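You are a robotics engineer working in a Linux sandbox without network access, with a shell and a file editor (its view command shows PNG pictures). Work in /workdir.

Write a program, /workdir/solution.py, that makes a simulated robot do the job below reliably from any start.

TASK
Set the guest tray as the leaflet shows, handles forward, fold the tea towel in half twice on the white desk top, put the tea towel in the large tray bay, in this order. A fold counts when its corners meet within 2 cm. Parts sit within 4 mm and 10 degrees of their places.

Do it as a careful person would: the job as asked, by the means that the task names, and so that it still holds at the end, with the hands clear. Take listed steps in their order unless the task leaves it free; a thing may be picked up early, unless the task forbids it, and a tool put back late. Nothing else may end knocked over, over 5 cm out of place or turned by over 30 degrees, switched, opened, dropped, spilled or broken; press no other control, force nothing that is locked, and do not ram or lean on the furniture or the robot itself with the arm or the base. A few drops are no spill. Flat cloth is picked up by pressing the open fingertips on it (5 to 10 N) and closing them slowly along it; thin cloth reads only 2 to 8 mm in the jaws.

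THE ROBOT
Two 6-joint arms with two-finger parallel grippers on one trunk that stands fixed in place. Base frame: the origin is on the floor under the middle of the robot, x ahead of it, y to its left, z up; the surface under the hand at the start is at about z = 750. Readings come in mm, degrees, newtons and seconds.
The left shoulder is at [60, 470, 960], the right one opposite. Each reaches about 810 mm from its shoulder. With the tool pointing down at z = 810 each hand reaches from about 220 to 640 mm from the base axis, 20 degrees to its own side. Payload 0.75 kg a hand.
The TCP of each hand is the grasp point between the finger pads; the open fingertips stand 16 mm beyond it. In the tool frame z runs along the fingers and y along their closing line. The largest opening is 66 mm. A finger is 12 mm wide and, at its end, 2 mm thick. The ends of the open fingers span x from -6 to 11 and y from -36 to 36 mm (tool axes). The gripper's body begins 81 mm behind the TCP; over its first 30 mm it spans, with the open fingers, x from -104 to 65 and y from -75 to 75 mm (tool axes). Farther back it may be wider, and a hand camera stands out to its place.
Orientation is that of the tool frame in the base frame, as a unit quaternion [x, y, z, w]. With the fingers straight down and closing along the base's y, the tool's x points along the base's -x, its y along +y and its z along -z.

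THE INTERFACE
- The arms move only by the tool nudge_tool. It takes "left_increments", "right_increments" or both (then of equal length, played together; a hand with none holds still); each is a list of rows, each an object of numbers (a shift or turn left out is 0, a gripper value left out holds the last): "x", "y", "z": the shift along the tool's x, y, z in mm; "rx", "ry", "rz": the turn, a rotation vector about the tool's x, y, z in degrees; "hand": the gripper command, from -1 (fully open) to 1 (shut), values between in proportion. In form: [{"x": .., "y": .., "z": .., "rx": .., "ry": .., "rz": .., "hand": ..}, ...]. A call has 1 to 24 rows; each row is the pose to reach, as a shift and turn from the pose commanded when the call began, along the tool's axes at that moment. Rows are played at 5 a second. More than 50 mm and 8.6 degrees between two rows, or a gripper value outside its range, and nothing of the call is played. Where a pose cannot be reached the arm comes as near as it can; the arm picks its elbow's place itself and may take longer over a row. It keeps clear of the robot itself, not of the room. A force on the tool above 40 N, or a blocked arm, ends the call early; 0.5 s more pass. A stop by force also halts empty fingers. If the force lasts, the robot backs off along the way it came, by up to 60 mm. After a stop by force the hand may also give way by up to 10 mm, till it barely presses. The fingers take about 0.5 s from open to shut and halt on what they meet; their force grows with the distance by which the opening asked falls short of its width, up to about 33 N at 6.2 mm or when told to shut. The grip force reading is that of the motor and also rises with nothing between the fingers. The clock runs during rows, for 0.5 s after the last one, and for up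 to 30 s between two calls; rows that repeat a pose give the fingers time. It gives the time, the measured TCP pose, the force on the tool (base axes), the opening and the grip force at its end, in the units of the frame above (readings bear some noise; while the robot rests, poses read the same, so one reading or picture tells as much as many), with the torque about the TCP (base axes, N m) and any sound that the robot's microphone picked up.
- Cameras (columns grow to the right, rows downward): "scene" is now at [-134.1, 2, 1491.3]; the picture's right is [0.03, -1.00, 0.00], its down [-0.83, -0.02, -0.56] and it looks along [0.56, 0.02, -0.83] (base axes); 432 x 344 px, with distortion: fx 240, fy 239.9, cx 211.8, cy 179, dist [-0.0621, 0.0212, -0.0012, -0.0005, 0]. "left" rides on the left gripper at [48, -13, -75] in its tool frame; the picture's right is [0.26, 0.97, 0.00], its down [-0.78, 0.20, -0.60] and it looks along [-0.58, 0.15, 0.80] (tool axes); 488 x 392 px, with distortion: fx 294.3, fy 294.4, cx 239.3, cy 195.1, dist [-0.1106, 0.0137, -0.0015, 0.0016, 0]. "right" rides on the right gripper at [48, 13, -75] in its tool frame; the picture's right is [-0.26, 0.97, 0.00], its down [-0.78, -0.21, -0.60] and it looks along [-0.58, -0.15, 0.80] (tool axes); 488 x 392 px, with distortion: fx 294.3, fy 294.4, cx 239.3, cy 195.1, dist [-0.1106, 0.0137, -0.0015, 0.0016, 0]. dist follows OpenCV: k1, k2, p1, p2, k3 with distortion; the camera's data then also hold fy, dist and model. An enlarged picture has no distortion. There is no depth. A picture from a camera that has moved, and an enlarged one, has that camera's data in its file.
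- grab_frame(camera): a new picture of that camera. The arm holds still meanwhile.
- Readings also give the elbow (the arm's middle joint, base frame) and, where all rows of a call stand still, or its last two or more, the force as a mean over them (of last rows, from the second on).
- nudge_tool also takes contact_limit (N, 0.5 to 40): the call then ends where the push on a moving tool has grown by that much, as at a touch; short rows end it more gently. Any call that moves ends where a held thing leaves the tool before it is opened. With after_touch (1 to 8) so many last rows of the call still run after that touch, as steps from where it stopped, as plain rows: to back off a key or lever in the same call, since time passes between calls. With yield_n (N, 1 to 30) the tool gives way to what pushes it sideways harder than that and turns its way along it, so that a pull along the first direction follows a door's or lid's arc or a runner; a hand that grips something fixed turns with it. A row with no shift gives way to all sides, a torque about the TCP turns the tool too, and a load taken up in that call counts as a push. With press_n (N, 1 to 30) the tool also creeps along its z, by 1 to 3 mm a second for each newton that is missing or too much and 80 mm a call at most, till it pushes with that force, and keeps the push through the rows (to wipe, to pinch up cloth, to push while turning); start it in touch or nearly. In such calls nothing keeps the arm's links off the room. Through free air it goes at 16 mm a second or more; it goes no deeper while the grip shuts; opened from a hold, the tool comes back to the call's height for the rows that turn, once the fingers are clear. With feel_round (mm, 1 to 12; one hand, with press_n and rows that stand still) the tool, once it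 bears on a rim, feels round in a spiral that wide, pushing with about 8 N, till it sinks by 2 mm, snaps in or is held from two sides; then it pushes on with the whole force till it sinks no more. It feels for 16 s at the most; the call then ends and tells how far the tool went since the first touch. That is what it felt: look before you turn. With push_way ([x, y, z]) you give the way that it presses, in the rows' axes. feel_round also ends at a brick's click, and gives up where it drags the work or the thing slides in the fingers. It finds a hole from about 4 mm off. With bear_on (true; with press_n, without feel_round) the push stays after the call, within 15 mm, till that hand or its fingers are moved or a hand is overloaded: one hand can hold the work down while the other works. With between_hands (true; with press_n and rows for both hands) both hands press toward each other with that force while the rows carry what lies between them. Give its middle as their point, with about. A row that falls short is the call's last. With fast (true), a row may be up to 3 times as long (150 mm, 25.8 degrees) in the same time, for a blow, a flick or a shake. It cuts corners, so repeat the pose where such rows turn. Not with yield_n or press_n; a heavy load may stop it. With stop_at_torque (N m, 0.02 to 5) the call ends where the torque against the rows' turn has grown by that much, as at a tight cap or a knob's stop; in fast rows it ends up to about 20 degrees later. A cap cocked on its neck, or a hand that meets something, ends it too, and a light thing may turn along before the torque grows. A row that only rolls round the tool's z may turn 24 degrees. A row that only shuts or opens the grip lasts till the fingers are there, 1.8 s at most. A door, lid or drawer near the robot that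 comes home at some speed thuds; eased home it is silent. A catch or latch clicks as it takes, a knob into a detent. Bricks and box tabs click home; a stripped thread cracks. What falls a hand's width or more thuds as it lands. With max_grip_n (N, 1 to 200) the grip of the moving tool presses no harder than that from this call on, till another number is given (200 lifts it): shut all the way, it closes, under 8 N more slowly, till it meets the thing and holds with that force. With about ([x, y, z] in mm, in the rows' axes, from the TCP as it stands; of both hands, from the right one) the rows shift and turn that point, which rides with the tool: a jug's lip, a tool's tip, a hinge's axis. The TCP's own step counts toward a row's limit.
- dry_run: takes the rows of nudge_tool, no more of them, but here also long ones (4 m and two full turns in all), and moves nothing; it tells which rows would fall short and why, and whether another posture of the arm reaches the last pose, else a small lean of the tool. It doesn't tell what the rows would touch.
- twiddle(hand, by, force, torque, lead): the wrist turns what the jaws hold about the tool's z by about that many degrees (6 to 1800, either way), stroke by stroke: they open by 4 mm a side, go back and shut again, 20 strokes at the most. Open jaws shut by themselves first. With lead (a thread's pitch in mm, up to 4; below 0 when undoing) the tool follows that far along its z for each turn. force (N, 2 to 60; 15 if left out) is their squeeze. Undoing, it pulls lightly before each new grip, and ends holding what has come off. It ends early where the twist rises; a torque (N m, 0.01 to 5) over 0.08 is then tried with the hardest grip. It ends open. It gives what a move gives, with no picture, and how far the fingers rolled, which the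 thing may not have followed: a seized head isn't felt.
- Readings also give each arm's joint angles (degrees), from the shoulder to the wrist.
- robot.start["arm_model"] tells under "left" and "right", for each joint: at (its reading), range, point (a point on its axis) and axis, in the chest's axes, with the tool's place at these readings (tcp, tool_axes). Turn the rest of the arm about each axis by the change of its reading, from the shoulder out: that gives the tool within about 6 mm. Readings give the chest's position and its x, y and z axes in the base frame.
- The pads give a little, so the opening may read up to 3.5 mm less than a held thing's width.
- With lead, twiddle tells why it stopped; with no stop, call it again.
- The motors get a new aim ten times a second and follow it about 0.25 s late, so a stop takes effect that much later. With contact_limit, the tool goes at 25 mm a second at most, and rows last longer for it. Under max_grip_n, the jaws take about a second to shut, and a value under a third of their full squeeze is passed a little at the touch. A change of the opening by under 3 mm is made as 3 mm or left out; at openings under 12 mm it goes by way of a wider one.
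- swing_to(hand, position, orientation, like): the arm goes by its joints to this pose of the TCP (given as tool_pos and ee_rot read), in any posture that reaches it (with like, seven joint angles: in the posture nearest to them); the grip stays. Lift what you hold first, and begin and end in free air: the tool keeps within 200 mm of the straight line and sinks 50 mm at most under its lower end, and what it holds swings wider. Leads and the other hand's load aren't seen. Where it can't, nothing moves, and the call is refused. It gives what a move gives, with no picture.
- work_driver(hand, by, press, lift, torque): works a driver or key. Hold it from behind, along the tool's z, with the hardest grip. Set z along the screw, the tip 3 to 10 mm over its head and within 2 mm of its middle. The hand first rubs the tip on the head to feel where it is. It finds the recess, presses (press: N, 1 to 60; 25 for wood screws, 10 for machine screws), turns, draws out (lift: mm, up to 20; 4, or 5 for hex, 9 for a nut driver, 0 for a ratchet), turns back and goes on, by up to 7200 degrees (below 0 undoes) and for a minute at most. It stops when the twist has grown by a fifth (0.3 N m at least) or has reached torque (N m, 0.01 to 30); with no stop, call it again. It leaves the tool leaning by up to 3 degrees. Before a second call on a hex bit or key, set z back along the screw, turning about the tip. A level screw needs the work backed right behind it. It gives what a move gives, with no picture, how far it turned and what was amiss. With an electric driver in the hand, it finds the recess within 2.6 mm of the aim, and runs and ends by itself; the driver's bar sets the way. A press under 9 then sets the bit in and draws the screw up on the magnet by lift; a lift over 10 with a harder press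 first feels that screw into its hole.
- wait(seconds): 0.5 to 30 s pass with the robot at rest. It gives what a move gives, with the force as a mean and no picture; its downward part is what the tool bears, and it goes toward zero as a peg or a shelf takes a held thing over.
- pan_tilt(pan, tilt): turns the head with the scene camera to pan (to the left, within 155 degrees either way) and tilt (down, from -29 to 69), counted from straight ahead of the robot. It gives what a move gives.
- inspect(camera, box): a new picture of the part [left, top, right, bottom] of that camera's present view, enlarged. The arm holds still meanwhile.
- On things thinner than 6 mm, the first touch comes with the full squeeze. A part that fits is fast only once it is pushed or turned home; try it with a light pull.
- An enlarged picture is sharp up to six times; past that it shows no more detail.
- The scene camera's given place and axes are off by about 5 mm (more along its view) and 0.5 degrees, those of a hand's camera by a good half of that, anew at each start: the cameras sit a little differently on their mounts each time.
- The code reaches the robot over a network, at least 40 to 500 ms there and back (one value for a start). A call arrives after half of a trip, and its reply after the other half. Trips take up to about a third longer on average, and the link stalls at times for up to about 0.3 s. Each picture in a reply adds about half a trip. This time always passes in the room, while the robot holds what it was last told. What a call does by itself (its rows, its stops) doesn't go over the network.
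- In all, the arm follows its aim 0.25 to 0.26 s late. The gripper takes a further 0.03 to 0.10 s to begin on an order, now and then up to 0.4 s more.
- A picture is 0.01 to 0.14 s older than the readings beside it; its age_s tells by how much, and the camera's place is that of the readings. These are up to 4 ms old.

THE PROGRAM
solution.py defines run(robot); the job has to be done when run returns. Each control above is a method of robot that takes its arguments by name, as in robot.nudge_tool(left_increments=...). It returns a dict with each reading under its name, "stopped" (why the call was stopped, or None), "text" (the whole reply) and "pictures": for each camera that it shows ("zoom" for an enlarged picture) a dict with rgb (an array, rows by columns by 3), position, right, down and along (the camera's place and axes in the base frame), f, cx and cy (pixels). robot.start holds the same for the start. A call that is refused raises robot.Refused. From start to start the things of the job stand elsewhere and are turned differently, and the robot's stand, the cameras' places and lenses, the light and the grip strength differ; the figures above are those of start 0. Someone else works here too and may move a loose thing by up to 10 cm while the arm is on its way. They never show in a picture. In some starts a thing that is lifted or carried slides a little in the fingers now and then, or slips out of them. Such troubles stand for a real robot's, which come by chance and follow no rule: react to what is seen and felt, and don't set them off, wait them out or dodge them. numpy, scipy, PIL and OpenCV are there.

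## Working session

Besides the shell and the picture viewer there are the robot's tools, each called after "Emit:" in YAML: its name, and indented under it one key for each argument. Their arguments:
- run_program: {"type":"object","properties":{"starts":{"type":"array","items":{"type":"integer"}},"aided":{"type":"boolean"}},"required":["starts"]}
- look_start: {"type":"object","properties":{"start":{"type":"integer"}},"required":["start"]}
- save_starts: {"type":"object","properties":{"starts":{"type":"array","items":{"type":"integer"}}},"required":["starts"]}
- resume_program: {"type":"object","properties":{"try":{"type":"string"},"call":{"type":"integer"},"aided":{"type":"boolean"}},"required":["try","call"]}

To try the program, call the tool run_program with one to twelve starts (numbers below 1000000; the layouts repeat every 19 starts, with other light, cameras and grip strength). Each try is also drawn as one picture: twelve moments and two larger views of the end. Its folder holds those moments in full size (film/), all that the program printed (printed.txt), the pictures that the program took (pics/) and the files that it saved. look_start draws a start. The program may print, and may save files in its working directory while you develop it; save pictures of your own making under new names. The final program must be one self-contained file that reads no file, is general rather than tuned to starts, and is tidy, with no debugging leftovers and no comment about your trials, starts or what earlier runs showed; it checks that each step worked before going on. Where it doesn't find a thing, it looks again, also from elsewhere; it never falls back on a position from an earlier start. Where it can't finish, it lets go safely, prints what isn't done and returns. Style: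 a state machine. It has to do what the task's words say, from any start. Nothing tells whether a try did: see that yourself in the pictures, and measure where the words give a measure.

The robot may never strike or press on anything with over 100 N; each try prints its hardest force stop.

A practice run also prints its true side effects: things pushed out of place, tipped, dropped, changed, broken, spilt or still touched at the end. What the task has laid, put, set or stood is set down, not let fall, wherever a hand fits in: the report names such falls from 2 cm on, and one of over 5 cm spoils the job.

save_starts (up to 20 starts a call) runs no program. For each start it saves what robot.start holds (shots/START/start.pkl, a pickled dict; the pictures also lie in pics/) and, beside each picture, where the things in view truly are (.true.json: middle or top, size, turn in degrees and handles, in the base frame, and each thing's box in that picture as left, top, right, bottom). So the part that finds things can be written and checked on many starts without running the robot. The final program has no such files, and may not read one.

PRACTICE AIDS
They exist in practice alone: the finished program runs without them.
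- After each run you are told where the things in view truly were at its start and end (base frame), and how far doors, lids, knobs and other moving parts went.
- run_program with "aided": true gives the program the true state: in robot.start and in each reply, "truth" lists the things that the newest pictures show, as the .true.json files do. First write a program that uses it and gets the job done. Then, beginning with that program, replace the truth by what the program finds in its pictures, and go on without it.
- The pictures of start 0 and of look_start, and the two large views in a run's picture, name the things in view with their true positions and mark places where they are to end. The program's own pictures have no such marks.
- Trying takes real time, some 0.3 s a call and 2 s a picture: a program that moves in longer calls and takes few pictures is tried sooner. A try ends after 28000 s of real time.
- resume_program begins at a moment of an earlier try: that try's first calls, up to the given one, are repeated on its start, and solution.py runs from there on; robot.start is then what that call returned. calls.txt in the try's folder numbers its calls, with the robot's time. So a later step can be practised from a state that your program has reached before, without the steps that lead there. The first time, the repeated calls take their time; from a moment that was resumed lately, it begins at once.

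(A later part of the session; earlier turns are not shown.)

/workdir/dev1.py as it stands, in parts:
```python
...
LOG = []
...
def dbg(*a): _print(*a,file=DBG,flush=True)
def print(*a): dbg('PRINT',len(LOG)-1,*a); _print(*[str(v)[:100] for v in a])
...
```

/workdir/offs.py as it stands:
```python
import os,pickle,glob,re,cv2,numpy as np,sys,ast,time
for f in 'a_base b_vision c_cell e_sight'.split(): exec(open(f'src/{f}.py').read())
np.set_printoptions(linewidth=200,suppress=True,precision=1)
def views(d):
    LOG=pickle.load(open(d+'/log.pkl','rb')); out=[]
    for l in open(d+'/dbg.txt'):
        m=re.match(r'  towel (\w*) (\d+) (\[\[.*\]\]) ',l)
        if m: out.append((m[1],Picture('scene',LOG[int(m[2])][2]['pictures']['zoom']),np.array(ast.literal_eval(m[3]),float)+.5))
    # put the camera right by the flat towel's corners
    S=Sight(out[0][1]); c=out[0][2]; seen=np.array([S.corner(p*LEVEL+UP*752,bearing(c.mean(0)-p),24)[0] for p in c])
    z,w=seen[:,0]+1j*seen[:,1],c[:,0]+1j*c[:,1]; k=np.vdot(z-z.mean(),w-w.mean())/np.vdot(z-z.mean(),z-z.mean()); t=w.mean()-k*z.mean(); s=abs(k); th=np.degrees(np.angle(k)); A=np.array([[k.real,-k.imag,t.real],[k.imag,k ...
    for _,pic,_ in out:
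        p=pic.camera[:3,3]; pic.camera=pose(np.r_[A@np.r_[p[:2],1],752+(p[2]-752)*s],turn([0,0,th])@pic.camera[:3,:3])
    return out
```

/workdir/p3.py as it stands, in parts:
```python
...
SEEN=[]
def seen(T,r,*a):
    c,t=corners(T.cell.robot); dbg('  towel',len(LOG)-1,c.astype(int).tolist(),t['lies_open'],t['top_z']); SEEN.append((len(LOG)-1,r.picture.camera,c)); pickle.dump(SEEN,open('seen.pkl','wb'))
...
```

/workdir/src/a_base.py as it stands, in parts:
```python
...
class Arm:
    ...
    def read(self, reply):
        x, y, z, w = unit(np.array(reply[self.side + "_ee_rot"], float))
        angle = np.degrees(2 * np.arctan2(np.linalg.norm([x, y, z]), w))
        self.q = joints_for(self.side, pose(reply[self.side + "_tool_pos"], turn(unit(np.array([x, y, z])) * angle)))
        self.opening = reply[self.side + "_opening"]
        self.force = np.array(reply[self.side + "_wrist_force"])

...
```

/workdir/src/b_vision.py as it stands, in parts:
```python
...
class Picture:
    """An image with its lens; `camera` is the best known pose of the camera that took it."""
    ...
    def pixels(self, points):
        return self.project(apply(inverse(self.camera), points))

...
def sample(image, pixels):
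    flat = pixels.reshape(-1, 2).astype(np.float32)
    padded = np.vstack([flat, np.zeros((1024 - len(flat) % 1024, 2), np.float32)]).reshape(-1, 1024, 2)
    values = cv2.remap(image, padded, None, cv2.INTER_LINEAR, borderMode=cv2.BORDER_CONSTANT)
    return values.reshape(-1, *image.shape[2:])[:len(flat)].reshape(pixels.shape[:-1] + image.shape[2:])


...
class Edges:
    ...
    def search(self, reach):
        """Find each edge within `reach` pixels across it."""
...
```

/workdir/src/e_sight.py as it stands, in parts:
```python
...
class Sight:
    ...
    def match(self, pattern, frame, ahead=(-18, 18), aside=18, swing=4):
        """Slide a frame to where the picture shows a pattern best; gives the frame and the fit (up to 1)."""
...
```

View /workdir/runs/043_start588/film.png

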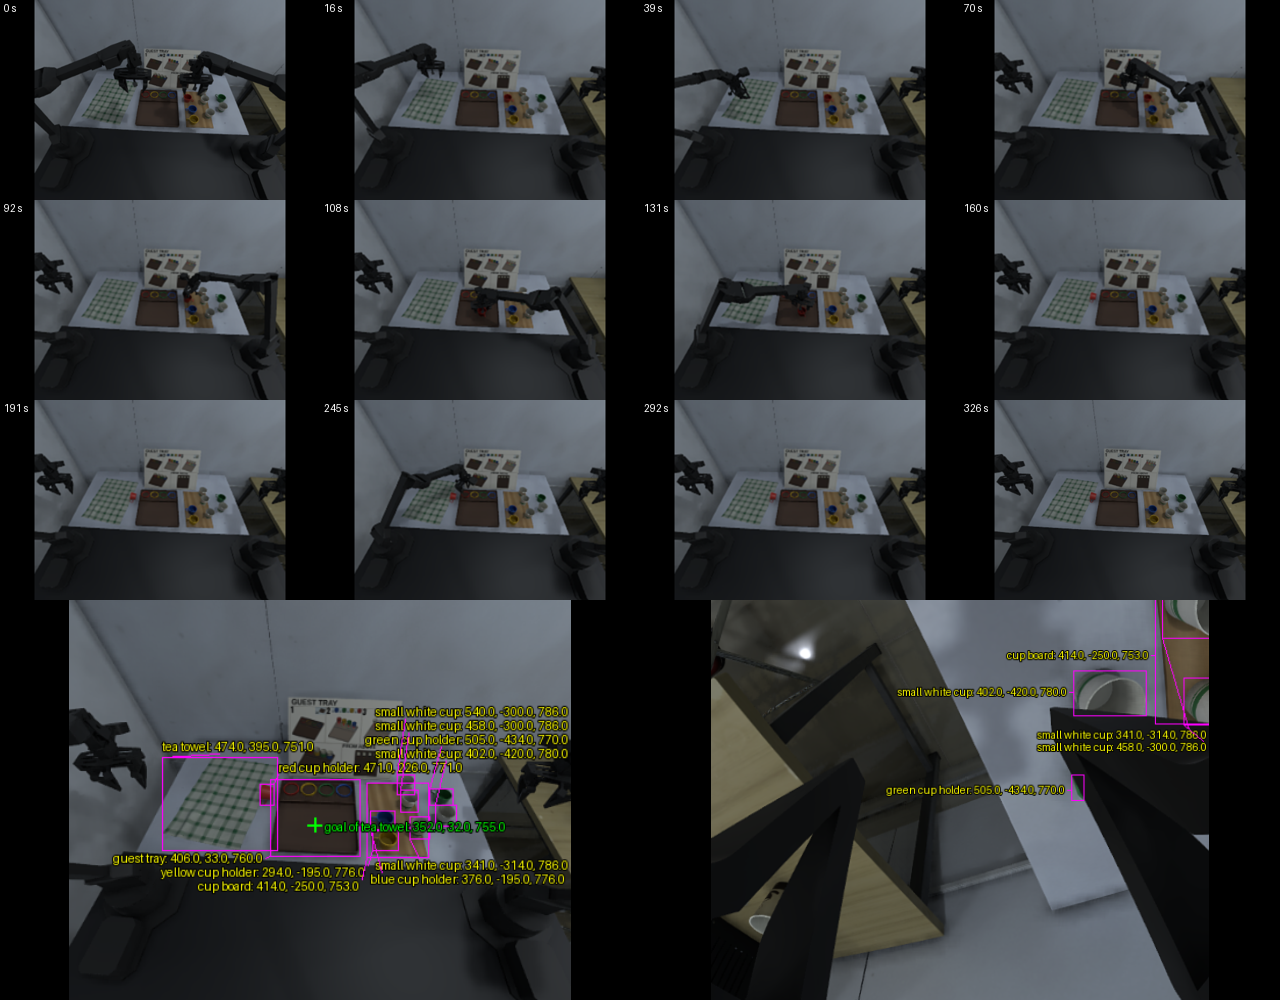

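```bash
cd /workdir && python3 - <<'E'
import pickle,numpy as np
L=pickle.load(open('runs/043_start588/log.pkl','rb'))
for i in range(67,84):
    n,k,r=L[i]
    rows=k.get('left_increments') or k.get('right_increments')
    print(i,n,len(rows) if rows else '',{a:b for a,b in k.items() if 'incr' not in a},r.get('clock'),r.get('left_tool_pos'),r.get('left_opening'),r.get('left_finger_force'),r.get('left_wrist_force'),r.get('stopped'))
    if i in(76,77): print(r['text'][:900]); print([ {a:round(b,1) for a,b in x.items()} for x in rows])
    for t in r.get('truth') or []:
        if t['name']=='red cup holder': print('    ',{a:b for a,b in t.items() if a in('centre','yaw','tilt','foot_top_z','size')})
E
ls runs/043_start588/pics | head -80; cat runs/043_start588/printed.txt | tail -5
```

```text
67 nudge_tool 6 {} 133.7 [349.6, -0.2, 815.0] 66.1 0.0 [-1.9, 1.8, -0.6] None
     {'centre': [342.0, 0.0, 775.0], 'size': [59.0, 80.0, 40.0], 'yaw': -60.0, 'tilt': 0, 'foot_top_z': [755.0, 795.0]}
68 nudge_tool 4 {} 135.0 [351.5, -1.5, 817.5] 66.1 0.1 [0.3, -1.3, -0.5] None
     {'centre': [342.0, 0.0, 775.0], 'size': [59.0, 80.0, 40.0], 'yaw': -60.0, 'tilt': 0, 'foot_top_z': [755.0, 795.0]}
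69 nudge_tool 4 {} 136.4 [350.2, 0.8, 817.2] 66.1 0.0 [0.1, -1.5, -1.4] None
     {'centre': [342.0, 0.0, 775.0], 'size': [59.0, 80.0, 40.0], 'yaw': -60.0, 'tilt': 0, 'foot_top_z': [755.0, 795.0]}
70 nudge_tool 8 {'contact_limit': 14} 139.2 [350.0, 0.7, 791.1] 66.1 0.0 [-0.2, -0.5, -0.7] None
     {'centre': [342.0, 0.0, 775.0], 'size': [59.0, 80.0, 40.0], 'yaw': -60.0, 'tilt': 0, 'foot_top_z': [755.0, 795.0]}
71 nudge_tool 2 {'max_grip_n': 20} 140.6 [350.9, -0.3, 791.3] 53.2 18.5 [1.8, -2.8, 0.1] None
     {'centre': [342.0, -1.0, 775.0], 'size': [59.0, 80.0, 40.0], 'yaw': -60.0, 'tilt': 0, 'foot_top_z': [755.0, 796.0]}
72 nudge_tool 7 {} 142.6 [350.9, -1.3, 821.2] 53.2 18.4 [1.4, -2.8, -1.6] None
     {'centre': [342.0, -2.0, 805.0], 'size': [59.0, 80.0, 40.0], 'yaw': -60.0, 'tilt': 1, 'foot_top_z': [785.0, 825.0]}
73 grab_frame  {'camera': 'left'} None None None None None None
     {'centre': [342.0, -2.0, 805.0], 'size': [59.0, 80.0, 40.0], 'yaw': -60.0, 'tilt': 1, 'foot_top_z': [785.0, 826.0]}
74 nudge_tool 13 {} 146.2 [522.3, 137.5, 823.7] 53.2 18.4 [-1.7, 1.1, -0.5] None
     {'centre': [511.0, 141.0, 807.0], 'size': [59.0, 80.0, 40.0], 'yaw': -89.0, 'tilt': 0, 'foot_top_z': [786.0, 827.0]}
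75 grab_frame  {'camera': 'left'} None None None None None None
     {'centre': [511.0, 141.0, 807.0], 'size': [59.0, 80.0, 40.0], 'yaw': -89.0, 'tilt': 0, 'foot_top_z': [786.0, 827.0]}
76 nudge_tool 6 {} 149.2 [518.0, 134.3, 801.3] 0.0 4.7 [-2.3, 3.3, -0.1] stopped in row 5 (left hand): the held thing left the tool; the commanded pose is now the measured one
clock: 149.2
left_tool_pos: [518.0, 134.3, 801.3]
left_ee_rot: [0.454, 0.887, -0.026, 0.081]
left_wrist_force: [-2.3, 3.3, -0.1]
left_moment: [0.0, -0.08, -0.01]
left_opening: 0.0
left_finger_force: 4.7
left_joint angles: [35.7, 47.2, 0.0, 66.9, 1.8, 56.4, -19.4]
left_elbow: [272.0, 318.0, 1119.9]
right_tool_pos: [295.2, -534.6, 1008.3]
right_ee_rot: [0.11, 0.994, 0.014, -0.019]
right_wrist_force: [1.2, 0.3, 0.3]
right_moment: [0.07, 0.05, -0.01]
right_opening: 65.5
right_finger_force: 0.1
right_joint angles: [-16.3, -19.2, 0.0, 119.8, 1.1, 81.9, -3.8]
right_elbow: [19.1, -458.1, 1263.1]
left joints allow a turn about the tool's z of: [150.0, -190.0]
chest position: [0.2, 0.0, 960.0]
chest axes: [[1.0, 0.0, 0.0], [0.0, 1.0, 0.0], [0.0, 0.0, 1.0]]
head pan, tilt: [3.2, 52.8]
stopped in row 5 (left hand): the held thing left the tool; the commanded pose is now the measured one
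[{'x': 6.4, 'y': -3.6, 'z': 13.4, 'rx': 0.4, 'ry': 1.2, 'rz': 0.6}, {'x': 7.0, 'y': -5.5, 'z': 22.8, 'rx': 0.4, 'ry': 1.2, 'rz': 1.0}, {'x': 7.2, 'y': -6.4, 'z': 27.5, 'rx': 0.4, 'ry': 1.1, 'rz': 1.2}, {'x': 7.2, 'y': -6.4, 'z': 27.5, 'rx': 0.4, 'ry': 1.1, 'rz': 1.2}, {'x': 7.2, 'y': -6.4, 'z': 27.5, 'rx': 0.4, 'ry': 1.1, 'rz': 1.2}, {'x': 1.9, 'y': -1.9, 'z': 17.6, 'rx': 0.0, 'ry': 0.0, 'rz': 0.6}]
     {'centre': [475.0, 225.0, 773.0], 'size': [59.0, 80.0, 40.0], 'yaw': -167.0, 'tilt': 81, 'foot_top_z': [726.0, 820.0]}
77 nudge_tool 3 {} 150.6 [518.4, 134.5, 801.4] 31.8 0.1 [0.0, -0.5, 0.1] None
clock: 150.6
left_tool_pos: [518.4, 134.5, 801.4]
left_ee_rot: [0.454, 0.887, -0.025, 0.081]
left_wrist_force: [0.0, -0.5, 0.1]
left_mean force: [-0.81, 0.64, -0.07]
left_moment: [0.0, 0.04, 0.0]
left_opening: 31.8
left_finger_force: 0.1
left_joint angles: [35.7, 47.2, 0.0, 66.8, 1.7, 56.4, -19.4]
left_elbow: [272.0, 318.0, 1119.9]
right_tool_pos: [295.2, -534.6, 1008.3]
right_ee_rot: [0.11, 0.994, 0.014, -0.019]
right_wrist_force: [-0.5, -0.8, 0.4]
right_mean force: [0.56, -0.55, 0.21]
right_moment: [0.02, 0.04, 0.01]
right_opening: 65.5
right_finger_force: 0.0
right_joint angles: [-16.3, -19.2, 0.0, 119.8, 1.1, 81.9, -3.8]
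right_elbow: [19.1, -458.1, 1263.1]
left joints allow a turn about the tool's z of: [150.0, -190.0]
chest position: [0.2, 0.0, 960.0]
chest axes: [[1.0, 0.0, 0.0], [0.0, 1.0, 0.0], [0.0, 0.0, 1.0]]
head pan, tilt: [3.2, 52.8]
[{'hand': 0.0, 'y': -0.0}, {'hand': 0.0, 'y': -0.0}, {'hand': 0.0, 'y': -0.0}]
     {'centre': [471.0, 226.0, 771.0], 'size': [59.0, 80.0, 40.0], 'yaw': -170.0, 'tilt': 81, 'foot_top_z': [722.0, 821.0]}
78 nudge_tool 8 {} 153.0 [517.5, 134.9, 841.3] 31.8 0.0 [2.3, -2.0, -0.8] None
     {'centre': [471.0, 226.0, 771.0], 'size': [59.0, 80.0, 40.0], 'yaw': -170.0, 'tilt': 81, 'foot_top_z': [722.0, 821.0]}
79 nudge_tool 14 {} 156.4 [491.5, 371.7, 959.9] 31.8 0.0 [-0.7, 0.7, -0.8] None
     {'centre': [471.0, 226.0, 771.0], 'size': [59.0, 80.0, 40.0], 'yaw': -170.0, 'tilt': 81, 'foot_top_z': [722.0, 821.0]}
80 nudge_tool 14 {} 159.8 [298.0, 538.7, 1009.0] 31.8 0.0 [1.1, -0.3, 0.1] None
     {'centre': [471.0, 226.0, 771.0], 'size': [59.0, 80.0, 40.0], 'yaw': -170.0, 'tilt': 81, 'foot_top_z': [722.0, 821.0]}
81 inspect  {'camera': 'scene', 'box': [174, 142, 253, 177]} None None None None None None
     {'centre': [471.0, 226.0, 771.0], 'size': [59.0, 80.0, 40.0], 'yaw': -170.0, 'tilt': 81, 'foot_top_z': [722.0, 821.0]}
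82 inspect  {'camera': 'scene', 'box': [252, 142, 362, 228]} None None None None None None
     {'centre': [471.0, 226.0, 771.0], 'size': [59.0, 80.0, 40.0], 'yaw': -170.0, 'tilt': 81, 'foot_top_z': [722.0, 821.0]}
83 inspect  {'camera': 'scene', 'box': [240, 117, 396, 243]} None None None None None None
     {'centre': [471.0, 226.0, 771.0], 'size': [59.0, 80.0, 40.0], 'yaw': -170.0, 'tilt': 81, 'foot_top_z': [722.0, 821.0]}
000_left.json
000_left.png
000_right.json
000_right.png
000_scene.json
000_scene.png
004_zoom.json
004_zoom.png
005_zoom.json
005_zoom.png
006_zoom.json
006_zoom.png
008_zoom.json
008_zoom.png
009_left.json
009_left.png
013_left.json
013_left.png
016_left.json
016_left.png
018_left.json
018_left.png
021_left.json
021_left.png
023_left.json
023_left.png
026_left.json
026_left.png
028_left.json
028_left.png
031_right.json
031_right.png
035_right.json
035_right.png
038_right.json
038_right.png
040_right.json
040_right.png
043_right.json
043_right.png
045_right.json
045_right.png
049_zoom.json
049_zoom.png
050_zoom.json
050_zoom.png
053_right.json
053_right.png
056_right.json
056_right.png
064_right.json
064_right.png
067_right.json
067_right.png
074_right.json
074_right.png
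081_left.json
081_left.png
085_left.json
085_left.png
093_left.json
093_left.png
095_left.json
095_left.png
103_zoom.json
103_zoom.png
104_zoom.json
104_zoom.png
105_zoom.json
105_zoom.png
106_zoom.json
106_zoom.png
107_zoom.json
107_zoom.png
108_zoom.json
108_zoom.png
109_zoom.json
109_zoom.png
113_left.json
113_left.png
g: the red holder is not where it was
g: the red holder is not where it was
Not done: setting the tray, folding the towel, putting the towel in the large bay
gap 511
real 704 cpu 36
```

```bash
cd /workdir && grep -l "left the tool\|slipped out" runs/*/dbg.txt runs/*/printed.txt 2>/dev/null | xargs grep -H "left the tool\|slipped out" | grep -v "fold_across\|lay_.*flap\|carry_middle\|move_to_bay" | cut -c1-200 | grep dbg
```

```text
runs/010_start51/dbg.txt:    led [352.3 549.8 805. ] stopped in row 4 (left hand): the held thing left the tool; the commanded pose is now the measured one open 0.2 F [-0.3 -0.9 -2.3]
runs/013_start153/dbg.txt:    led [639.7 386.6 853.5] stopped in row 5 (left hand): the held thing left the tool; the commanded pose is now the measured one open 0.0 F [-0.2  0.3  0.5]
runs/015_start437/dbg.txt:    led [539.8 379.  770.4] stopped in row 4 (left hand): the held thing left the tool;  open 0.2
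runs/015_start446/dbg.txt:    led [537.  383.4 799.9] stopped in row 7 (left hand): the held thing left the tool;  open 0.0
runs/019_start241/dbg.txt:    led [348.5 508.5 780.4] stopped in row 4 (left hand): the held thing left the tool;  open 0.0
runs/021_start203/dbg.txt:    led [317.7 514.5 778.4] stopped in row 4 (left hand): the held thing left the tool;  open 0.9
runs/022_start264/dbg.txt:    led [540.4 462.  774.3] stopped in row 4 (left hand): the held thing left the tool;  open 0.0
runs/023_start0/dbg.txt:TROUBLE 245 the white cup slipped out of the fingers
runs/023_start0/dbg.txt:TROUBLE 261 the white cup slipped out of the fingers
runs/026_start12/dbg.txt:TROUBLE 98 the right arm was stopped: stopped in row 6 (right hand): the held thing left the tool; the commanded pose is now the measured one
runs/038_start471/dbg.txt:PRINT 202 g: the right arm was stopped: stopped in row 6 (right hand): the held thing left the tool; the commanded pose is now the measured one
runs/043_start588/dbg.txt:PRINT 76 g: the left arm was stopped: stopped in row 5 (left hand): the held thing left the tool; the commanded pose is now the measured one
```

```bash
cd /workdir && cat > an50.py <<'E'
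import pickle,numpy as np,sys
for run,i0 in (('026_start12',98),('038_start471',202)):
    L=pickle.load(open(f'runs/{run}/log.pkl','rb'))
    print(run)
    tcp=None
    for i in range(i0-6,i0+3):
        n,k,r=L[i]
        rows=k.get('left_increments') or k.get('right_increments')
        print(i,n,len(rows) if rows else '',{a:b for a,b in k.items() if 'incr' not in a},r.get('clock'),r.get('right_tool_pos'),r.get('right_ee_rot'),r.get('right_opening'),r.get('right_finger_force'),(r.get('stopped') or '')[:30])
        tcp=np.array(r.get('right_tool_pos') or tcp)
        T=[t for t in r.get('truth') or [] if 'cup' in t['name'] and 'board' not in t['name']]
        if T:
            t=min(T,key=lambda t:np.linalg.norm(t['centre']-tcp)) ; print('    ',{a:b for a,b in t.items() if a in('name','centre','yaw','tilt')},[ (u['name'],u['centre'],u['tilt']) for u in T if u['tilt']>15])
E
python3 an50.py; grep -c "in hand rim" runs/*/dbg.txt | awk -F: '$2>0{n++; s+=$2} END{print n,s/2}'
python3 - <<'E'
import glob,re,numpy as np
for d in sorted(glob.glob('/workdir/runs/0[2-4]*/dbg.txt')):
    out=[];prev=None;kind=''
    for l in open(d):
        if l.startswith(' plan'): prev=None; kind=l.split()[2]
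        m=re.match(r'  in hand rim \[(.*?)\] axis \[(.*?)\]',l)
        if m:
            v=np.array((m[1]+' '+m[2]).split(),float)
            if prev is not None and (np.abs(v-prev)[:3].max()>1.5 or np.abs(v-prev)[3:].max()>2.5): out.append((kind,np.round(v-prev,1)[[0,1,2,3]].tolist()))
            prev=v
    if out: print(d.split('/')[3],out)
E
```

```text
026_start12
92 nudge_tool 8 {} 183.7 [272.7, -207.2, 791.9] [0.944, -0.33, -0.007, 0.016] 66.1 0.1 
     {'name': 'yellow cup holder', 'centre': [271.0, -194.0, 776.0], 'yaw': -179.0, 'tilt': 0} []
93 nudge_tool 2 {'max_grip_n': 20} 185.2 [272.3, -206.9, 791.9] [0.944, -0.33, -0.007, 0.016] 53.1 18.1 
     {'name': 'yellow cup holder', 'centre': [272.0, -193.0, 776.0], 'yaw': -180.0, 'tilt': 1} []
94 nudge_tool 7 {} 187.2 [271.7, -207.0, 821.7] [0.945, -0.328, -0.009, 0.018] 53.1 17.4 
     {'name': 'yellow cup holder', 'centre': [271.0, -193.0, 806.0], 'yaw': -180.0, 'tilt': 1} []
95 grab_frame  {'camera': 'right'} None None None None None 
     {'name': 'yellow cup holder', 'centre': [271.0, -193.0, 806.0], 'yaw': -180.0, 'tilt': 1} []
96 nudge_tool 14 {} 191.0 [351.0, -11.6, 823.8] [0.985, 0.169, 0.014, 0.008] 53.1 17.8 
     {'name': 'yellow cup holder', 'centre': [341.0, -1.0, 809.0], 'yaw': -122.0, 'tilt': 3} []
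97 grab_frame  {'camera': 'right'} None None None None None 
     {'name': 'yellow cup holder', 'centre': [341.0, -1.0, 809.0], 'yaw': -122.0, 'tilt': 3} []
98 nudge_tool 6 {} 194.4 [353.6, -8.9, 807.8] [0.986, 0.165, 0.018, 0.006] 0.3 0.0 stopped in row 6 (right hand):
     {'name': 'yellow cup holder', 'centre': [325.0, -9.0, 776.0], 'yaw': -117.0, 'tilt': 84} [('yellow cup holder', [325.0, -9.0, 776.0], 84)]
99 nudge_tool 2 {} 195.8 [353.3, -8.9, 807.7] [0.986, 0.165, 0.018, 0.006] 65.5 0.0 
     {'name': 'yellow cup holder', 'centre': [325.0, -9.0, 776.0], 'yaw': -117.0, 'tilt': 84} [('yellow cup holder', [325.0, -9.0, 776.0], 84)]
100 nudge_tool 6 {} 197.7 [352.3, -9.6, 846.3] [0.986, 0.166, 0.015, 0.009] 65.5 0.0 
     {'name': 'yellow cup holder', 'centre': [325.0, -9.0, 776.0], 'yaw': -117.0, 'tilt': 84} [('yellow cup holder', [325.0, -9.0, 776.0], 84)]
038_start471
196 nudge_tool 7 {'contact_limit': 14} 405.5 [520.6, -216.5, 821.5] [-0.347, 0.934, 0.033, 0.082] 65.7 0.0 
     {'name': 'small white cup', 'centre': [519.0, -219.0, 786.0], 'yaw': -95.0, 'tilt': 0} []
197 nudge_tool 2 {'max_grip_n': 3} 408.2 [519.4, -217.8, 821.1] [-0.348, 0.934, 0.032, 0.078] 50.0 9.4 
     {'name': 'small white cup', 'centre': [518.0, -220.0, 786.0], 'yaw': -95.0, 'tilt': 1} []
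198 nudge_tool 7 {} 410.3 [519.7, -217.5, 850.8] [-0.346, 0.934, 0.032, 0.079] 48.3 3.2 
     {'name': 'small white cup', 'centre': [519.0, -220.0, 816.0], 'yaw': -95.0, 'tilt': 2} []
199 grab_frame  {'camera': 'right'} None None None None None 
     {'name': 'small white cup', 'centre': [519.0, -219.0, 816.0], 'yaw': -95.0, 'tilt': 2} []
200 nudge_tool 17 {} 415.1 [345.1, 7.9, 852.5] [-0.436, 0.898, 0.033, 0.058] 48.3 3.4 
     {'name': 'small white cup', 'centre': [346.0, 3.0, 817.0], 'yaw': -84.0, 'tilt': 1} []
201 grab_frame  {'camera': 'right'} None None None None None 
     {'name': 'small white cup', 'centre': [346.0, 3.0, 817.0], 'yaw': -84.0, 'tilt': 1} []
202 nudge_tool 6 {} 418.0 [346.8, 6.2, 832.1] [-0.444, 0.894, 0.038, 0.052] 32.5 0.1 stopped in row 6 (right hand):
     {'name': 'small white cup', 'centre': [334.0, -13.0, 790.0], 'yaw': -62.0, 'tilt': 22} [('small white cup', [334.0, -13.0, 790.0], 22)]
203 nudge_tool 7 {} 420.2 [346.2, 4.6, 859.1] [-0.446, 0.893, 0.035, 0.05] 0.0 0.2 
     {'name': 'small white cup', 'centre': [339.0, -1.0, 785.0], 'yaw': -60.0, 'tilt': 0} []
204 nudge_tool 3 {} 421.7 [346.1, 4.5, 859.1] [-0.446, 0.893, 0.035, 0.05] 31.9 0.1 
     {'name': 'small white cup', 'centre': [339.0, -1.0, 785.0], 'yaw': -60.0, 'tilt': 0} []
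44 485
023_start0 [('holder', [-0.3, 0.1, 1.8, 2.1]), ('holder', [0.0, 1.1, -1.5, -2.7])]
026_start0 [('holder', [-1.7, 0.5, 1.8, 2.3])]
026_start1 [('cup', [0.8, -0.6, -1.7, -0.6])]
026_start11 [('cup', [1.8, -0.3, -4.2, -0.6])]
026_start12 [('cup', [-0.9, -0.4, 2.5, 4.2]), ('cup', [-0.2, -5.3, 5.9, 7.2])]
026_start14 [('holder', [0.3, 0.1, -2.4, -0.3]), ('holder', [0.9, 0.1, -1.8, 0.4]), ('cup', [-0.1, 1.2, 0.9, 4.5])]
026_start16 [('holder', [-1.1, 3.5, 2.0, 0.8]), ('cup', [0.9, -0.4, -1.8, 0.3])]
026_start3 [('holder', [-0.9, -0.3, -1.5, -0.1]), ('cup', [-1.6, -0.3, 2.2, -9.9])]
026_start4 [('holder', [0.7, 0.0, -1.9, 0.9]), ('holder', [-2.4, -0.4, -0.7, 1.4]), ('cup', [0.1, -1.6, 0.7, 2.4])]
026_start6 [('holder', [-1.3, 0.3, 1.9, 2.5]), ('cup', [0.1, -0.3, 1.6, 0.0])]
026_start7 [('holder', [-0.5, -0.6, -4.0, -0.6]), ('holder', [-0.1, 1.0, -7.1, -2.3]), ('holder', [-0.2, -0.3, -2.2, -1.0]), ('cup', [-3.6, 0.2, 10.6, 12.2])]
026_start8 [('cup', [-0.2, 0.7, 2.4, 6.0])]
026_start9 [('holder', [0.6, -0.2, -2.2, -1.6]), ('cup', [0.0, -0.6, 1.1, 1.8]), ('cup', [0.9, 0.4, 0.8, 3.1])]
028_start21 [('holder', [-1.7, 0.3, 3.8, 3.4]), ('holder', [1.4, 0.0, -3.1, 1.1]), ('cup', [0.1, 0.7, -0.4, -0.4]), ('cup', [1.8, -0.9, 0.3, -0.3])]
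028_start24 [('cup', [-0.1, -0.4, -2.7, 0.6])]
028_start29 [('holder', [-1.5, -1.0, -0.1, 0.0]), ('cup', [0.3, -1.7, -0.2, 0.0]), ('cup', [-0.4, -0.7, 0.2, -0.4]), ('cup', [-0.5, -0.3, 2.2, -0.4]), ('cup', [0.1, -0.4, 1.8, -0.2])]
028_start30 [('cup', [-0.9, 0.9, 2.0, -0.7]), ('cup', [-0.9, 0.9, 0.5, -1.9])]
028_start32 [('holder', [0.0, -0.1, -3.1, 1.7])]
028_start34 [('cup', [-1.3, 0.2, 2.1, 0.9]), ('cup', [0.3, -0.5, -1.6, -0.9])]
028_start35 [('cup', [0.9, 1.1, 0.2, -0.1]), ('cup', [0.4, -0.8, -2.2, -1.2]), ('cup', [0.7, -0.2, -1.3, -0.5])]
038_start469 [('holder', [0.9, 0.3, -2.6, -2.3]), ('cup', [-1.7, 0.4, 1.1, -1.8])]
038_start470 [('holder', [-1.6, 0.1, 0.3, -3.0])]
038_start471 [('cup', [-0.4, -0.2, -1.8, 0.6]), ('cup', [-1.6, 0.6, -1.2, 0.2])]
038_start472 [('holder', [0.8, 0.5, -2.1, -1.8])]
038_start473 [('cup', [-0.6, 1.8, 1.1, -0.8])]
038_start474 [('holder', [0.9, -0.1, -5.6, 2.4]), ('holder', [0.9, 0.2, -3.9, 2.3]), ('holder', [-0.4, -0.4, -3.0, 0.5])]
038_start476 [('cup', [0.4, -0.3, -1.8, -1.1])]
038_start480 [('holder', [-1.1, -0.1, -2.1, 1.2]), ('cup', [0.1, -0.3, -1.9, 0.4]), ('cup', [-0.3, -0.3, 1.6, -0.5]), ('cup', [0.0, 0.6, -0.2, -1.8])]
038_start481 [('holder', [0.5, 0.0, -1.8, -1.4])]
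043_start570 [('holder', [2.1, 0.1, -2.1, -2.1]), ('holder', [1.3, 1.1, -2.6, -2.3]), ('cup', [0.4, -0.4, -1.6, 0.3])]
043_start572 [('holder', [2.4, 0.1, -6.4, -0.6])]
043_start575 [('cup', [-0.3, -0.7, 1.7, -0.5]), ('cup', [-1.0, 0.7, 2.2, -1.4])]
043_start576 [('holder', [-2.1, 0.4, -6.8, 1.2]), ('holder', [0.8, -0.2, -1.9, -0.1]), ('cup', [-0.6, -0.4, 2.1, -0.9])]
043_start579 [('holder', [-0.2, 1.6, 0.2, -0.2]), ('holder', [1.0, 0.8, -1.8, -1.7]), ('cup', [0.9, 0.0, -1.9, 0.1])]
043_start584 [('cup', [0.9, 0.5, -2.0, 0.9])]
043_start586 [('holder', [-0.1, 1.2, -1.6, 0.4]), ('cup', [-1.9, 0.2, 1.1, -0.2])]
043_start587 [('cup', [-0.6, -0.3, 2.0, -0.5])]
043_start588 [('holder', [-0.4, -0.3, -4.1, 1.9])]
```

```bash
cd /workdir && grep -n "STEP\|SURVEY\|hold \|closed\|pressed\|match\|PRINT\|MISS\|towel " runs/043_start576/dbg.txt | cut -c1-200 | sed -n 1,45p; cat sv2.py; S=1 python3 sv2.py 043 M,N,F 576
```

```text
236:  towel 255 [[303, 545, 752], [260, 253, 751], [673, 196, 754], [712, 491, 752]] 0.99 762.0
237:  towel 256 [[303, 545, 752], [260, 253, 751], [673, 196, 754], [712, 491, 752]] 0.99 762.0
238:SURVEY 256 [[303, 545, 752], [260, 253, 751], [673, 196, 754], [712, 491, 752]] 409x300/0.99 at [314.5 545. ] -7
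239:STEP carry_middle 0
243:    pressed 261 [ 0.1 -1.6 -0.1] roll -0.7
245:    hold 262 [499.9 232.1 750.6] 2.8
246:    closed 2.8
247:  towel 263 [[304, 543, 752], [263, 248, 751], [662, 189, 754], [712, 483, 752]] 0.98 760.0
248:    match [ 1.1 -1.5] -0.2 fit 0.94
249:    hold 264 [512.6 373.6 899.3] 1.9
250:  towel 265 [[303, 543, 752], [394, 296, 751], [519, 268, 779], [713, 474, 752]] 0.58 907.0
251:    match [0. 0.] 0.0 fit 0.93
252:    hold 266 [530.4 499.4 755.7] 1.9
254:  towel 270 [[303, 543, 752], [405, 311, 751], [592, 345, 751], [712, 475, 751]] 0.52 776.0
255:  towel 271 [[303, 543, 752], [405, 311, 751], [592, 345, 751], [712, 475, 751]] 0.52 776.0
256:SURVEY 271 [[303, 543, 752], [405, 311, 751], [592, 345, 751], [712, 475, 751]] 411x211/0.72 at [314.5 543.5] -9
257:STEP lay_flap -1 0
262:    pressed 279 [-0.5 -1.  -0.7] roll -0.8
264:    hold 280 [410.1 321.8 750.5] 1.9
265:    closed 1.9
266:    hold 281 [361.9 439.2 899.5] 1.9
267:    hold 282 [320.  547.5 767.5] 1.9
269:  towel 286 [[305, 549, 751], [309, 542, 759], [592, 345, 751], [712, 475, 751]] 0.48 778.0
270:  towel 287 [[305, 549, 751], [309, 542, 759], [592, 345, 751], [712, 475, 751]] 0.48 778.0
271:SURVEY 287 [[305, 549, 751], [309, 542, 759], [592, 345, 751], [712, 475, 751]] 415x176/0.79 at [315.  561.5] -12
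272:STEP lay_flap 1 0
277:    pressed 295 [-0.  0.  0.] roll -0.2
279:    hold 296 [565.9 336.1 751.2] 2.5
280:    closed 2.5
281:    hold 297 [630.2 380.9 890.3] 2.5
282:    hold 298 [712.1 463.2 765.9] 2.5
284:  towel 304 [[311, 543, 752], [339, 541, 759], [731, 465, 755], [722, 497, 752]] 0.47 780.0
285:  towel 305 [[311, 543, 752], [339, 541, 759], [731, 465, 755], [722, 497, 752]] 0.47 780.0
286:SURVEY 305 [[311, 543, 752], [339, 541, 759], [731, 465, 755], [722, 497, 752]] 426x142/0.93 at [319.2 544.3] -6
287:STEP fold_across 0
291:    pressed 310 [-4.5  0.9 -3.7] roll 1.8
292:PRINT 312 fold_across: the left arm was stopped: stopped in row 2 (left hand): the held thing left the tool; the commanded pose is now the measured one
294:  towel 316 [[297, 541, 751], [326, 544, 759], [715, 465, 755], [708, 499, 752]] 0.47 778.0
295:  towel 317 [[297, 541, 751], [326, 544, 759], [715, 465, 755], [708, 499, 752]] 0.47 778.0
296:SURVEY 317 [[297, 541, 751], [326, 544, 759], [715, 465, 755], [708, 499, 752]] 427x142/0.93 at [301.2 539.3] -5
297:STEP fold_across 1
301:    pressed 322 [-4.9  1.1 -3.4] roll 1.6
303:    hold 323 [323.6 475.1 750.1] 2.8
304:    closed 2.8
305:    hold 324 [326.1 474.1 824.2] 2.5
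# sv2.py RUN step[#n],.. [starts]: raw survey pictures after the given steps
exec(open('offs.py').read())
cols=[]; run=sys.argv[1]; S=float(os.environ.get('S',1.25))
for d in sorted(glob.glob(f'runs/{run}_*'),key=lambda s:int(s.split('start')[1])):
    n=d.split('start')[1]
    if sys.argv[3:] and n not in sys.argv[3:]: continue
    LOG=pickle.load(open(d+'/log.pkl','rb')); SEEN={i:(cam,c) for i,cam,c in pickle.load(open(d+'/seen.pkl','rb'))}; ims=[]; step='begin'; L={}
    for l in open(d+'/dbg.txt'):
        if l.startswith('STEP'): w=l.split(); step=dict(slide='sl',carry_middle='M',lay_flap='F' if w[2:3]==['1'] else 'N',fold_across='X',open_cuff='C',move_to_bay='B').get(w[1],w[1])
        if l.startswith('SURVEY'): L.setdefault(step,[]).append(int(l.split()[1]))
    for tag in sys.argv[2].split(','):
        name,_,k=tag.partition('#'); H=250 if name in('X','C','B','pat') else 470; Wd=250 if name not in('sl','begin') else 250
        if name not in L or int(k or -1)>=len(L[name]): ims.append(np.zeros((int(np.ceil(H/S)),int(np.ceil(Wd/S)),3),np.uint8)); continue
        i=L[name][int(k or -1)]; pic=Picture('scene',LOG[i][2]['pictures']['zoom']); pic.camera,c=SEEN[i]; o=Sight(pic).outline(); m=(o.min(0)+o.max(0))/2
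        s,t=np.meshgrid(np.arange(H/2,-H/2,-S),np.arange(Wd/2,-Wd/2,-S),indexing='ij'); pts=m+s[...,None]*[1,0,0]+t[...,None]*[0,1,0]; pts[...,2]=756
        rgb=sample(pic.rgb,pic.pixels(pts)); im=np.clip(rgb*150/np.median(rgb),0,255).astype(np.uint8)[:,:,::-1].copy(); cv2.putText(im,f'{n} {tag}',(3,12),0,.4,(0,0,255),1); ims.append(im)
    cols.append(np.vstack(ims))
cv2.imwrite('v/a.png',np.hstack(cols))
```

```bash
cd /workdir && cat > sv9.py <<'E'
# sv9.py RUNDIR calls.. : plan view of logged scene zooms
exec(open('offs.py').read())
d=sys.argv[1]; LOG=pickle.load(open(d+'/log.pkl','rb')); SEEN={i:(cam,c) for i,cam,c in pickle.load(open(d+'/seen.pkl','rb'))}; ims=[]; S=float(os.environ.get('S',1.2))
m=np.mean(list(SEEN.values())[0][1],0)+[0,20,0]
for i in map(int,sys.argv[2:]):
    pic=Picture('scene',LOG[i][2]['pictures']['zoom']); pic.camera,c=SEEN[i]
    s,t=np.meshgrid(np.arange(250,-250,-S),np.arange(190,-190,-S),indexing='ij'); pts=m+s[...,None]*[1,0,0]+t[...,None]*[0,1,0]; pts[...,2]=754
    rgb=sample(pic.rgb,pic.pixels(pts)); im=np.clip(rgb*150/np.median(rgb[rgb>0]),0,255).astype(np.uint8)[:,:,::-1].copy(); cv2.putText(im,f'{i}',(3,12),0,.4,(0,0,255),1)
    for k,p in enumerate(c): cv2.circle(im,(int((190-(p[1]-m[1]))/S),int((250-(p[0]-m[0]))/S)),2,(0,0,255),-1)
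    ims.append(im)
n=4; ims+=[ims[0]*0]*(-len(ims)%n)
cv2.imwrite('v/a.png',np.vstack([np.hstack(ims[k:k+n]) for k in range(0,len(ims),n)]))
E
python3 sv9.py runs/043_start576 256 263 265 271 287 305 317
```

```text
(no output)
```

View /workdir/v/a.png

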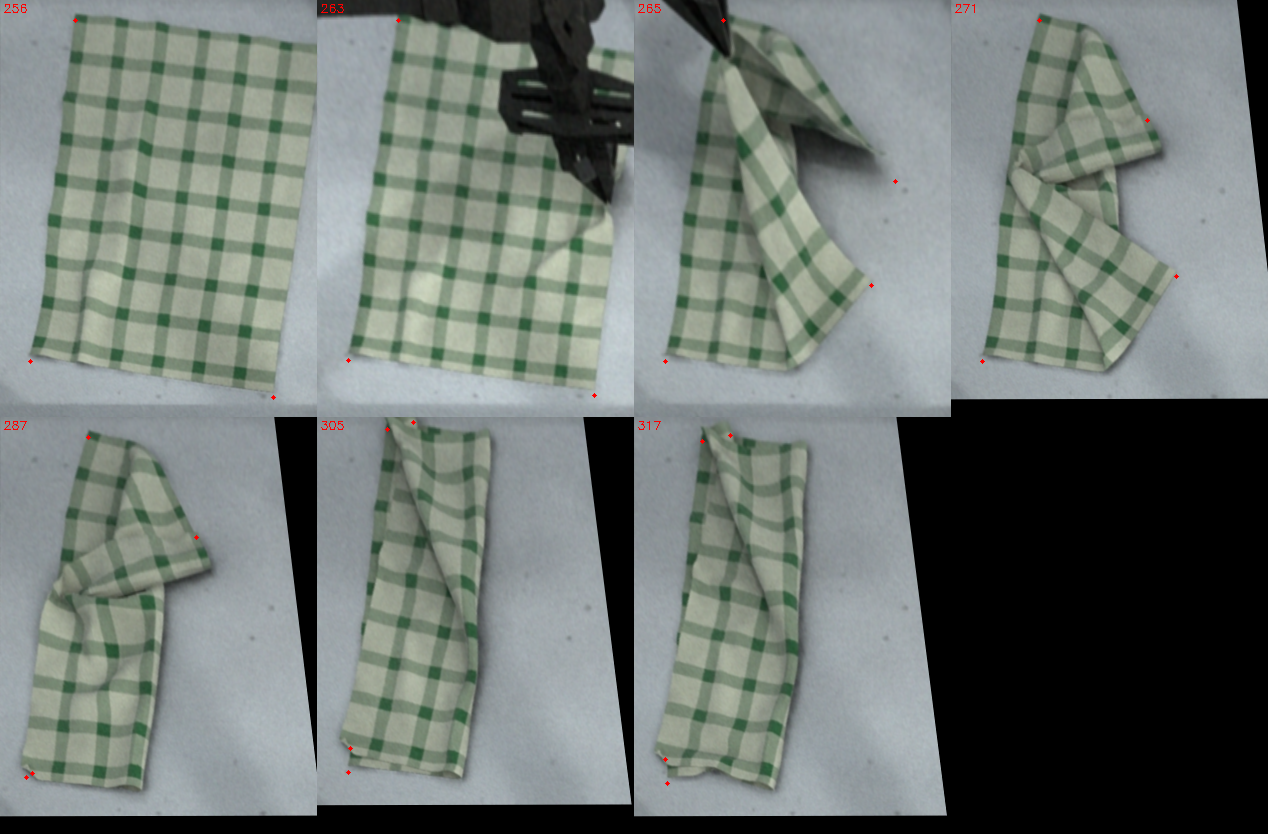

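```bash
cd /workdir && cat > an51.py <<'E'
import glob,re,ast,numpy as np
np.set_printoptions(linewidth=200,suppress=True,precision=0)
rows=[]
for d in sorted(glob.glob('runs/0[34]*/dbg.txt')):
    T=open(d).read().split('\n')
    for k,l in enumerate(T):
        if l.startswith('STEP carry_middle'):
            s0=[x for x in T[:k] if x.startswith('SURVEY')][-1]; c0=np.array(ast.literal_eval(re.search(r'\[\[.*\]\]',s0)[0]),float)
            seg=[]
            for x in T[k+1:]:
                seg.append(x)
                if x.startswith('SURVEY') or x.startswith('STEP'): break
            tw=[np.array(ast.literal_eval(re.search(r'\[\[.*\]\]',x)[0]),float) for x in seg if x.startswith('  towel')]
            cl=[float(x.split()[-1]) for x in seg if x.startswith('    closed')]
            pr=[x[12:] for x in seg if x.startswith('    pressed')]
            ho=[float(x.split()[-1]) for x in seg if x.startswith('    hold')]
            if len(tw)<4 or not cl: continue
            u=c0[3]-c0[0]; u[2]=0; u/=np.linalg.norm(u); R=np.array([u[:2],[-u[1],u[0]]]).T
            f=lambda w:w[...,:2]@R
            rows.append((d[5:-8],cl[0],f(tw[0]-c0),f(tw[-1][1]-tw[-1][0]),f(tw[-1][2]-tw[-1][3]),pr[0],ho,tw[1][1:3,2]))
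            break
import pickle; pickle.dump(rows,open('v/m.pkl','wb'))
D=np.array([r[2].ravel() for r in rows]); print(len(rows),np.median(D,0),D.std(0))
for r in rows:
    odd=abs(r[3]-[138,-213]).max()>22 or abs(r[4]-[-157,-172]).max()>22
    if odd or abs(r[2].ravel()-np.median(D,0)).max()>4 or r[1]>2.6: print('ODD' if odd else '   ',r[0],int(r[0].split('start')[1])%19,r[1],r[2].ravel(),r[3],r[4],r[5],r[6],r[7])
E
python3 an51.py
```

```text
164 [ 2. -4.  3. -7. -3. -8. -1. -7.] [1. 2. 2. 2. 2. 2. 1. 2.]
ODD 030_start325 2 1.8 [ 2. -2.  1. -5. -2. -7. -0. -7.] [ 127. -229.] [-168. -149.] 29 [ 1.1 -0.2 -0.1] roll -0.6 [1.8, 1.8, 1.8] [751. 763.]
    030_start328 5 2.0 [ 2. -2.  0.  0. -3. -8. -1. -7.] [ 130. -221.] [-164. -166.] 29 [ 0.9 -0.7  1.7] roll -1.0 [2.0, 2.0, 2.0] [752. 751.]
ODD 030_start330 7 2.1 [  4.  -4.   3.  -6.  -3. -11.   2. -11.] [ 123. -231.] [-169. -145.] 29 [ 0.8 -0.5  1.5] roll -0.4 [2.1, 2.1, 2.1] [751. 766.]
ODD 030_start335 12 1.9 [  1.  -7.   5. -10.  -1.  -6.  -2.  -6.] [ 143. -203.] [-165. -198.] 30 [ 1.1 -1.3  1.6] roll -0.8 [1.9, 1.8, 1.8] [751. 753.]
    030_start338 15 1.9 [  3.  -2.  -2.  -5.  -6. -11.  -0. -10.] [ 130. -219.] [-164. -165.] 31 [ 0.4 -0.2  2.3] roll -0.9 [1.9, 1.9, 1.9] [751. 751.]
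ODD 030_start339 16 2.2 [  5.  -6.   4.  -7.  -1. -11.   1. -10.] [ 127. -228.] [-165. -149.] 39 [ 2.  -0.3  2.1] roll -1.0 [2.2, 2.2, 2.2] [751. 761.]
    031_start347 5 2.4 [ 3. -3.  0.  0. -3. -9. -0. -8.] [ 134. -221.] [-162. -169.] 30 [ 0.  -0.1  1.3] roll -0.5 [2.4, 2.4, 2.4] [753. 751.]
ODD 031_start349 7 2.1 [ 3. -4.  2. -7. -4. -9. -0. -9.] [ 134. -222.] [-172. -135.] 29 [1.8 0.  0.7] roll -0.1 [2.1, 1.9, 1.9] [751. 751.]
    031_start350 8 2.1 [ 2. -8.  4. -8. -1. -8. -1. -7.] [ 142. -202.] [-163. -173.] 41 [0.8 0.  2.3] roll -0.5 [2.1, 1.9, 1.9] [751. 751.]
    031_start357 15 1.9 [ 0. -4.  1. -7. -7. -9. -1. -9.] [ 141. -212.] [-172. -168.] 31 [ 0.5 -0.8  1.6] roll -0.9 [1.9, 1.9, 1.9] [751. 754.]
    032_start366 5 2.2 [ 2. -2.  0.  0. -2. -8. -1. -7.] [ 133. -216.] [-164. -180.] 29 [ 1.8 -1.1  1.6] roll -1.1 [2.2, 2.2, 2.2] [752. 751.]
    032_start369 8 2.2 [  2.  -9.   5. -10.  -0.  -7.  -2.  -5.] [ 144. -204.] [-160. -192.] 41 [ 1.4 -0.5  1.4] roll -0.9 [2.2, 2.2, 2.2] [751. 751.]
    033_start380 0 1.9 [ 4. -8.  4. -8.  0. -8. -2. -8.] [ 141. -202.] [-165. -192.] 42 [ 1.7 -1.   2.2] roll -1.4 [1.9, 1.9, 1.9] [751. 751.]
ODD 033_start383 3 2.1 [ 2. -3.  2. -5. -3. -8. -1. -7.] [ 137. -211.] [-105. -158.] 31 [-0.2 -0.6  0.9] roll -0.5 [2.1, 2.1, 2.1] [751. 758.]
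    034_start401 2 2.2 [  2.  -9.   5. -11.  -0.  -9.  -1.  -8.] [ 138. -202.] [-167. -190.] 29 [ 2.  -1.1  1.1] roll -0.6 [2.2, 2.2, 2.2] [751. 751.]
ODD 034_start407 8 2.2 [  2.  -9.   5. -10.   0.  -9.  -3.  -7.] [ 143. -201.] [-164. -195.] 40 [ 2.7 -0.5  2.4] roll -0.6 [2.2, 2.2, 2.2] [751. 752.]
ODD 034_start408 9 2.3 [  2. -11.   6. -12.   0.  -9.  -3.  -7.] [ 139. -203.] [-163. -195.] 40 [ 1.4 -1.   2.3] roll -0.8 [2.3, 2.3, 2.3] [751. 753.]
    035_start418 0 2.1 [  3. -10.   3. -12.  -3. -13.  -2. -12.] [ 140. -201.] [-167. -190.] 40 [0.6 0.3 1.9] roll -0.6 [2.1, 2.1, 2.1] [751. 752.]
ODD 035_start420 2 2.2 [  2.  -6.   4.  -9. -13. -16.   2. -14.] [ 137. -208.] [-211. -161.] 29 [ 1.3 -1.4  1.7] roll -0.7 [2.2, 2.2, 2.2] [751. 758.]
ODD 035_start424 6 1.8 [  0.  -9.  12. -12.  -3.  -7.  -1.  -6.] [ 179. -201.] [-162. -205.] 29 [ 1.1 -0.2  1.5] roll -0.4 [1.8, 1.8, 1.8] [752. 755.]
    036_start437 0 2.2 [ 3. -9.  5. -9. -1. -9. -2. -8.] [ 144. -208.] [-152. -183.] 40 [ 1.1 -0.7  1.9] roll -0.9 [2.2, 2.2, 2.2] [751. 751.]
    036_start449 12 2.1 [  1.  -8.   5. -11.  -0.  -8.  -1.  -8.] [ 138. -210.] [-154. -183.] 30 [ 1.9 -0.5  2.2] roll -1.2 [2.1, 2.1, 2.1] [751. 751.]
    037_start461 5 2.1 [ 2. -2.  0.  0. -2. -8. -1. -6.] [ 129. -214.] [-162. -178.] 29 [ 0.9 -0.9  1.6] roll -0.9 [2.1, 2.1, 2.1] [752. 751.]
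ODD 037_start464 8 2.2 [  3.  -5.   6.  -6. -12. -13.   2. -12.] [ 139. -214.] [-182. -161.] 41 [ 1.7 -0.9  2.2] roll -0.1 [2.2, 2.2, 2.2] [751. 751.]
    037_start467 11 2.1 [  2.  -8.   6. -12.  -1. -10.  -0.  -9.] [ 136. -211.] [-168. -184.] 29 [ 1.  -0.1  2.3] roll -0.7 [2.1, 2.1, 2.1] [751. 751.]
    038_start480 5 1.9 [ 2. -2.  0.  0. -3. -8. -1. -7.] [ 133. -210.] [-163. -174.] 338 [0.5 0.9 0.7] roll -0.9 [1.9, 1.9, 1.9] [752. 751.]
    039_start495 1 2.2 [  1.  -3.   3.  -7. -10.  -9.   0.  -9.] [ 128. -222.] [-178. -176.] 29 [-0.1  0.2 -0.7] roll -0.9 [2.2, 2.1, 2.1] [751. 752.]
    039_start499 5 2.2 [ 2. -2.  0.  0. -3. -6. -2. -5.] [ 132. -213.] [-158. -177.] 29 [ 0.3  0.2 -0.3] roll -1.2 [2.2, 2.2, 2.2] [753. 751.]
ODD 041_start534 2 1.9 [  1.  -5.   5.  -8. -12. -13.   1. -12.] [ 134. -220.] [-100. -110.] 30 [ 2.8 -1.1 -0.4] roll -0.5 [1.9, 1.9, 1.9] [751. 770.]
ODD 042_start564 13 2.0 [  1.  -3.   3.  -6. -13. -12.   2. -11.] [ 140. -215.] [-189. -153.] 29 [ 0.1 -0.7 -0.9] roll -0.4 [2.0, 2.0, 2.0] [751. 751.]
    043_start575 5 2.2 [ 2. -2.  0.  0. -3. -7. -1. -6.] [ 129. -217.] [-157. -169.] 337 [0.5 0.  0.7] roll -0.8 [2.2, 2.2, 2.2] [752. 751.]
ODD 043_start576 6 2.8 [  1.  -2.   4.  -5. -10.  -8.   1.  -8.] [ 131. -217.] [-102. -145.] 261 [ 0.1 -1.6 -0.1] roll -0.7 [2.8, 1.9, 1.9] [751. 779.]
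```

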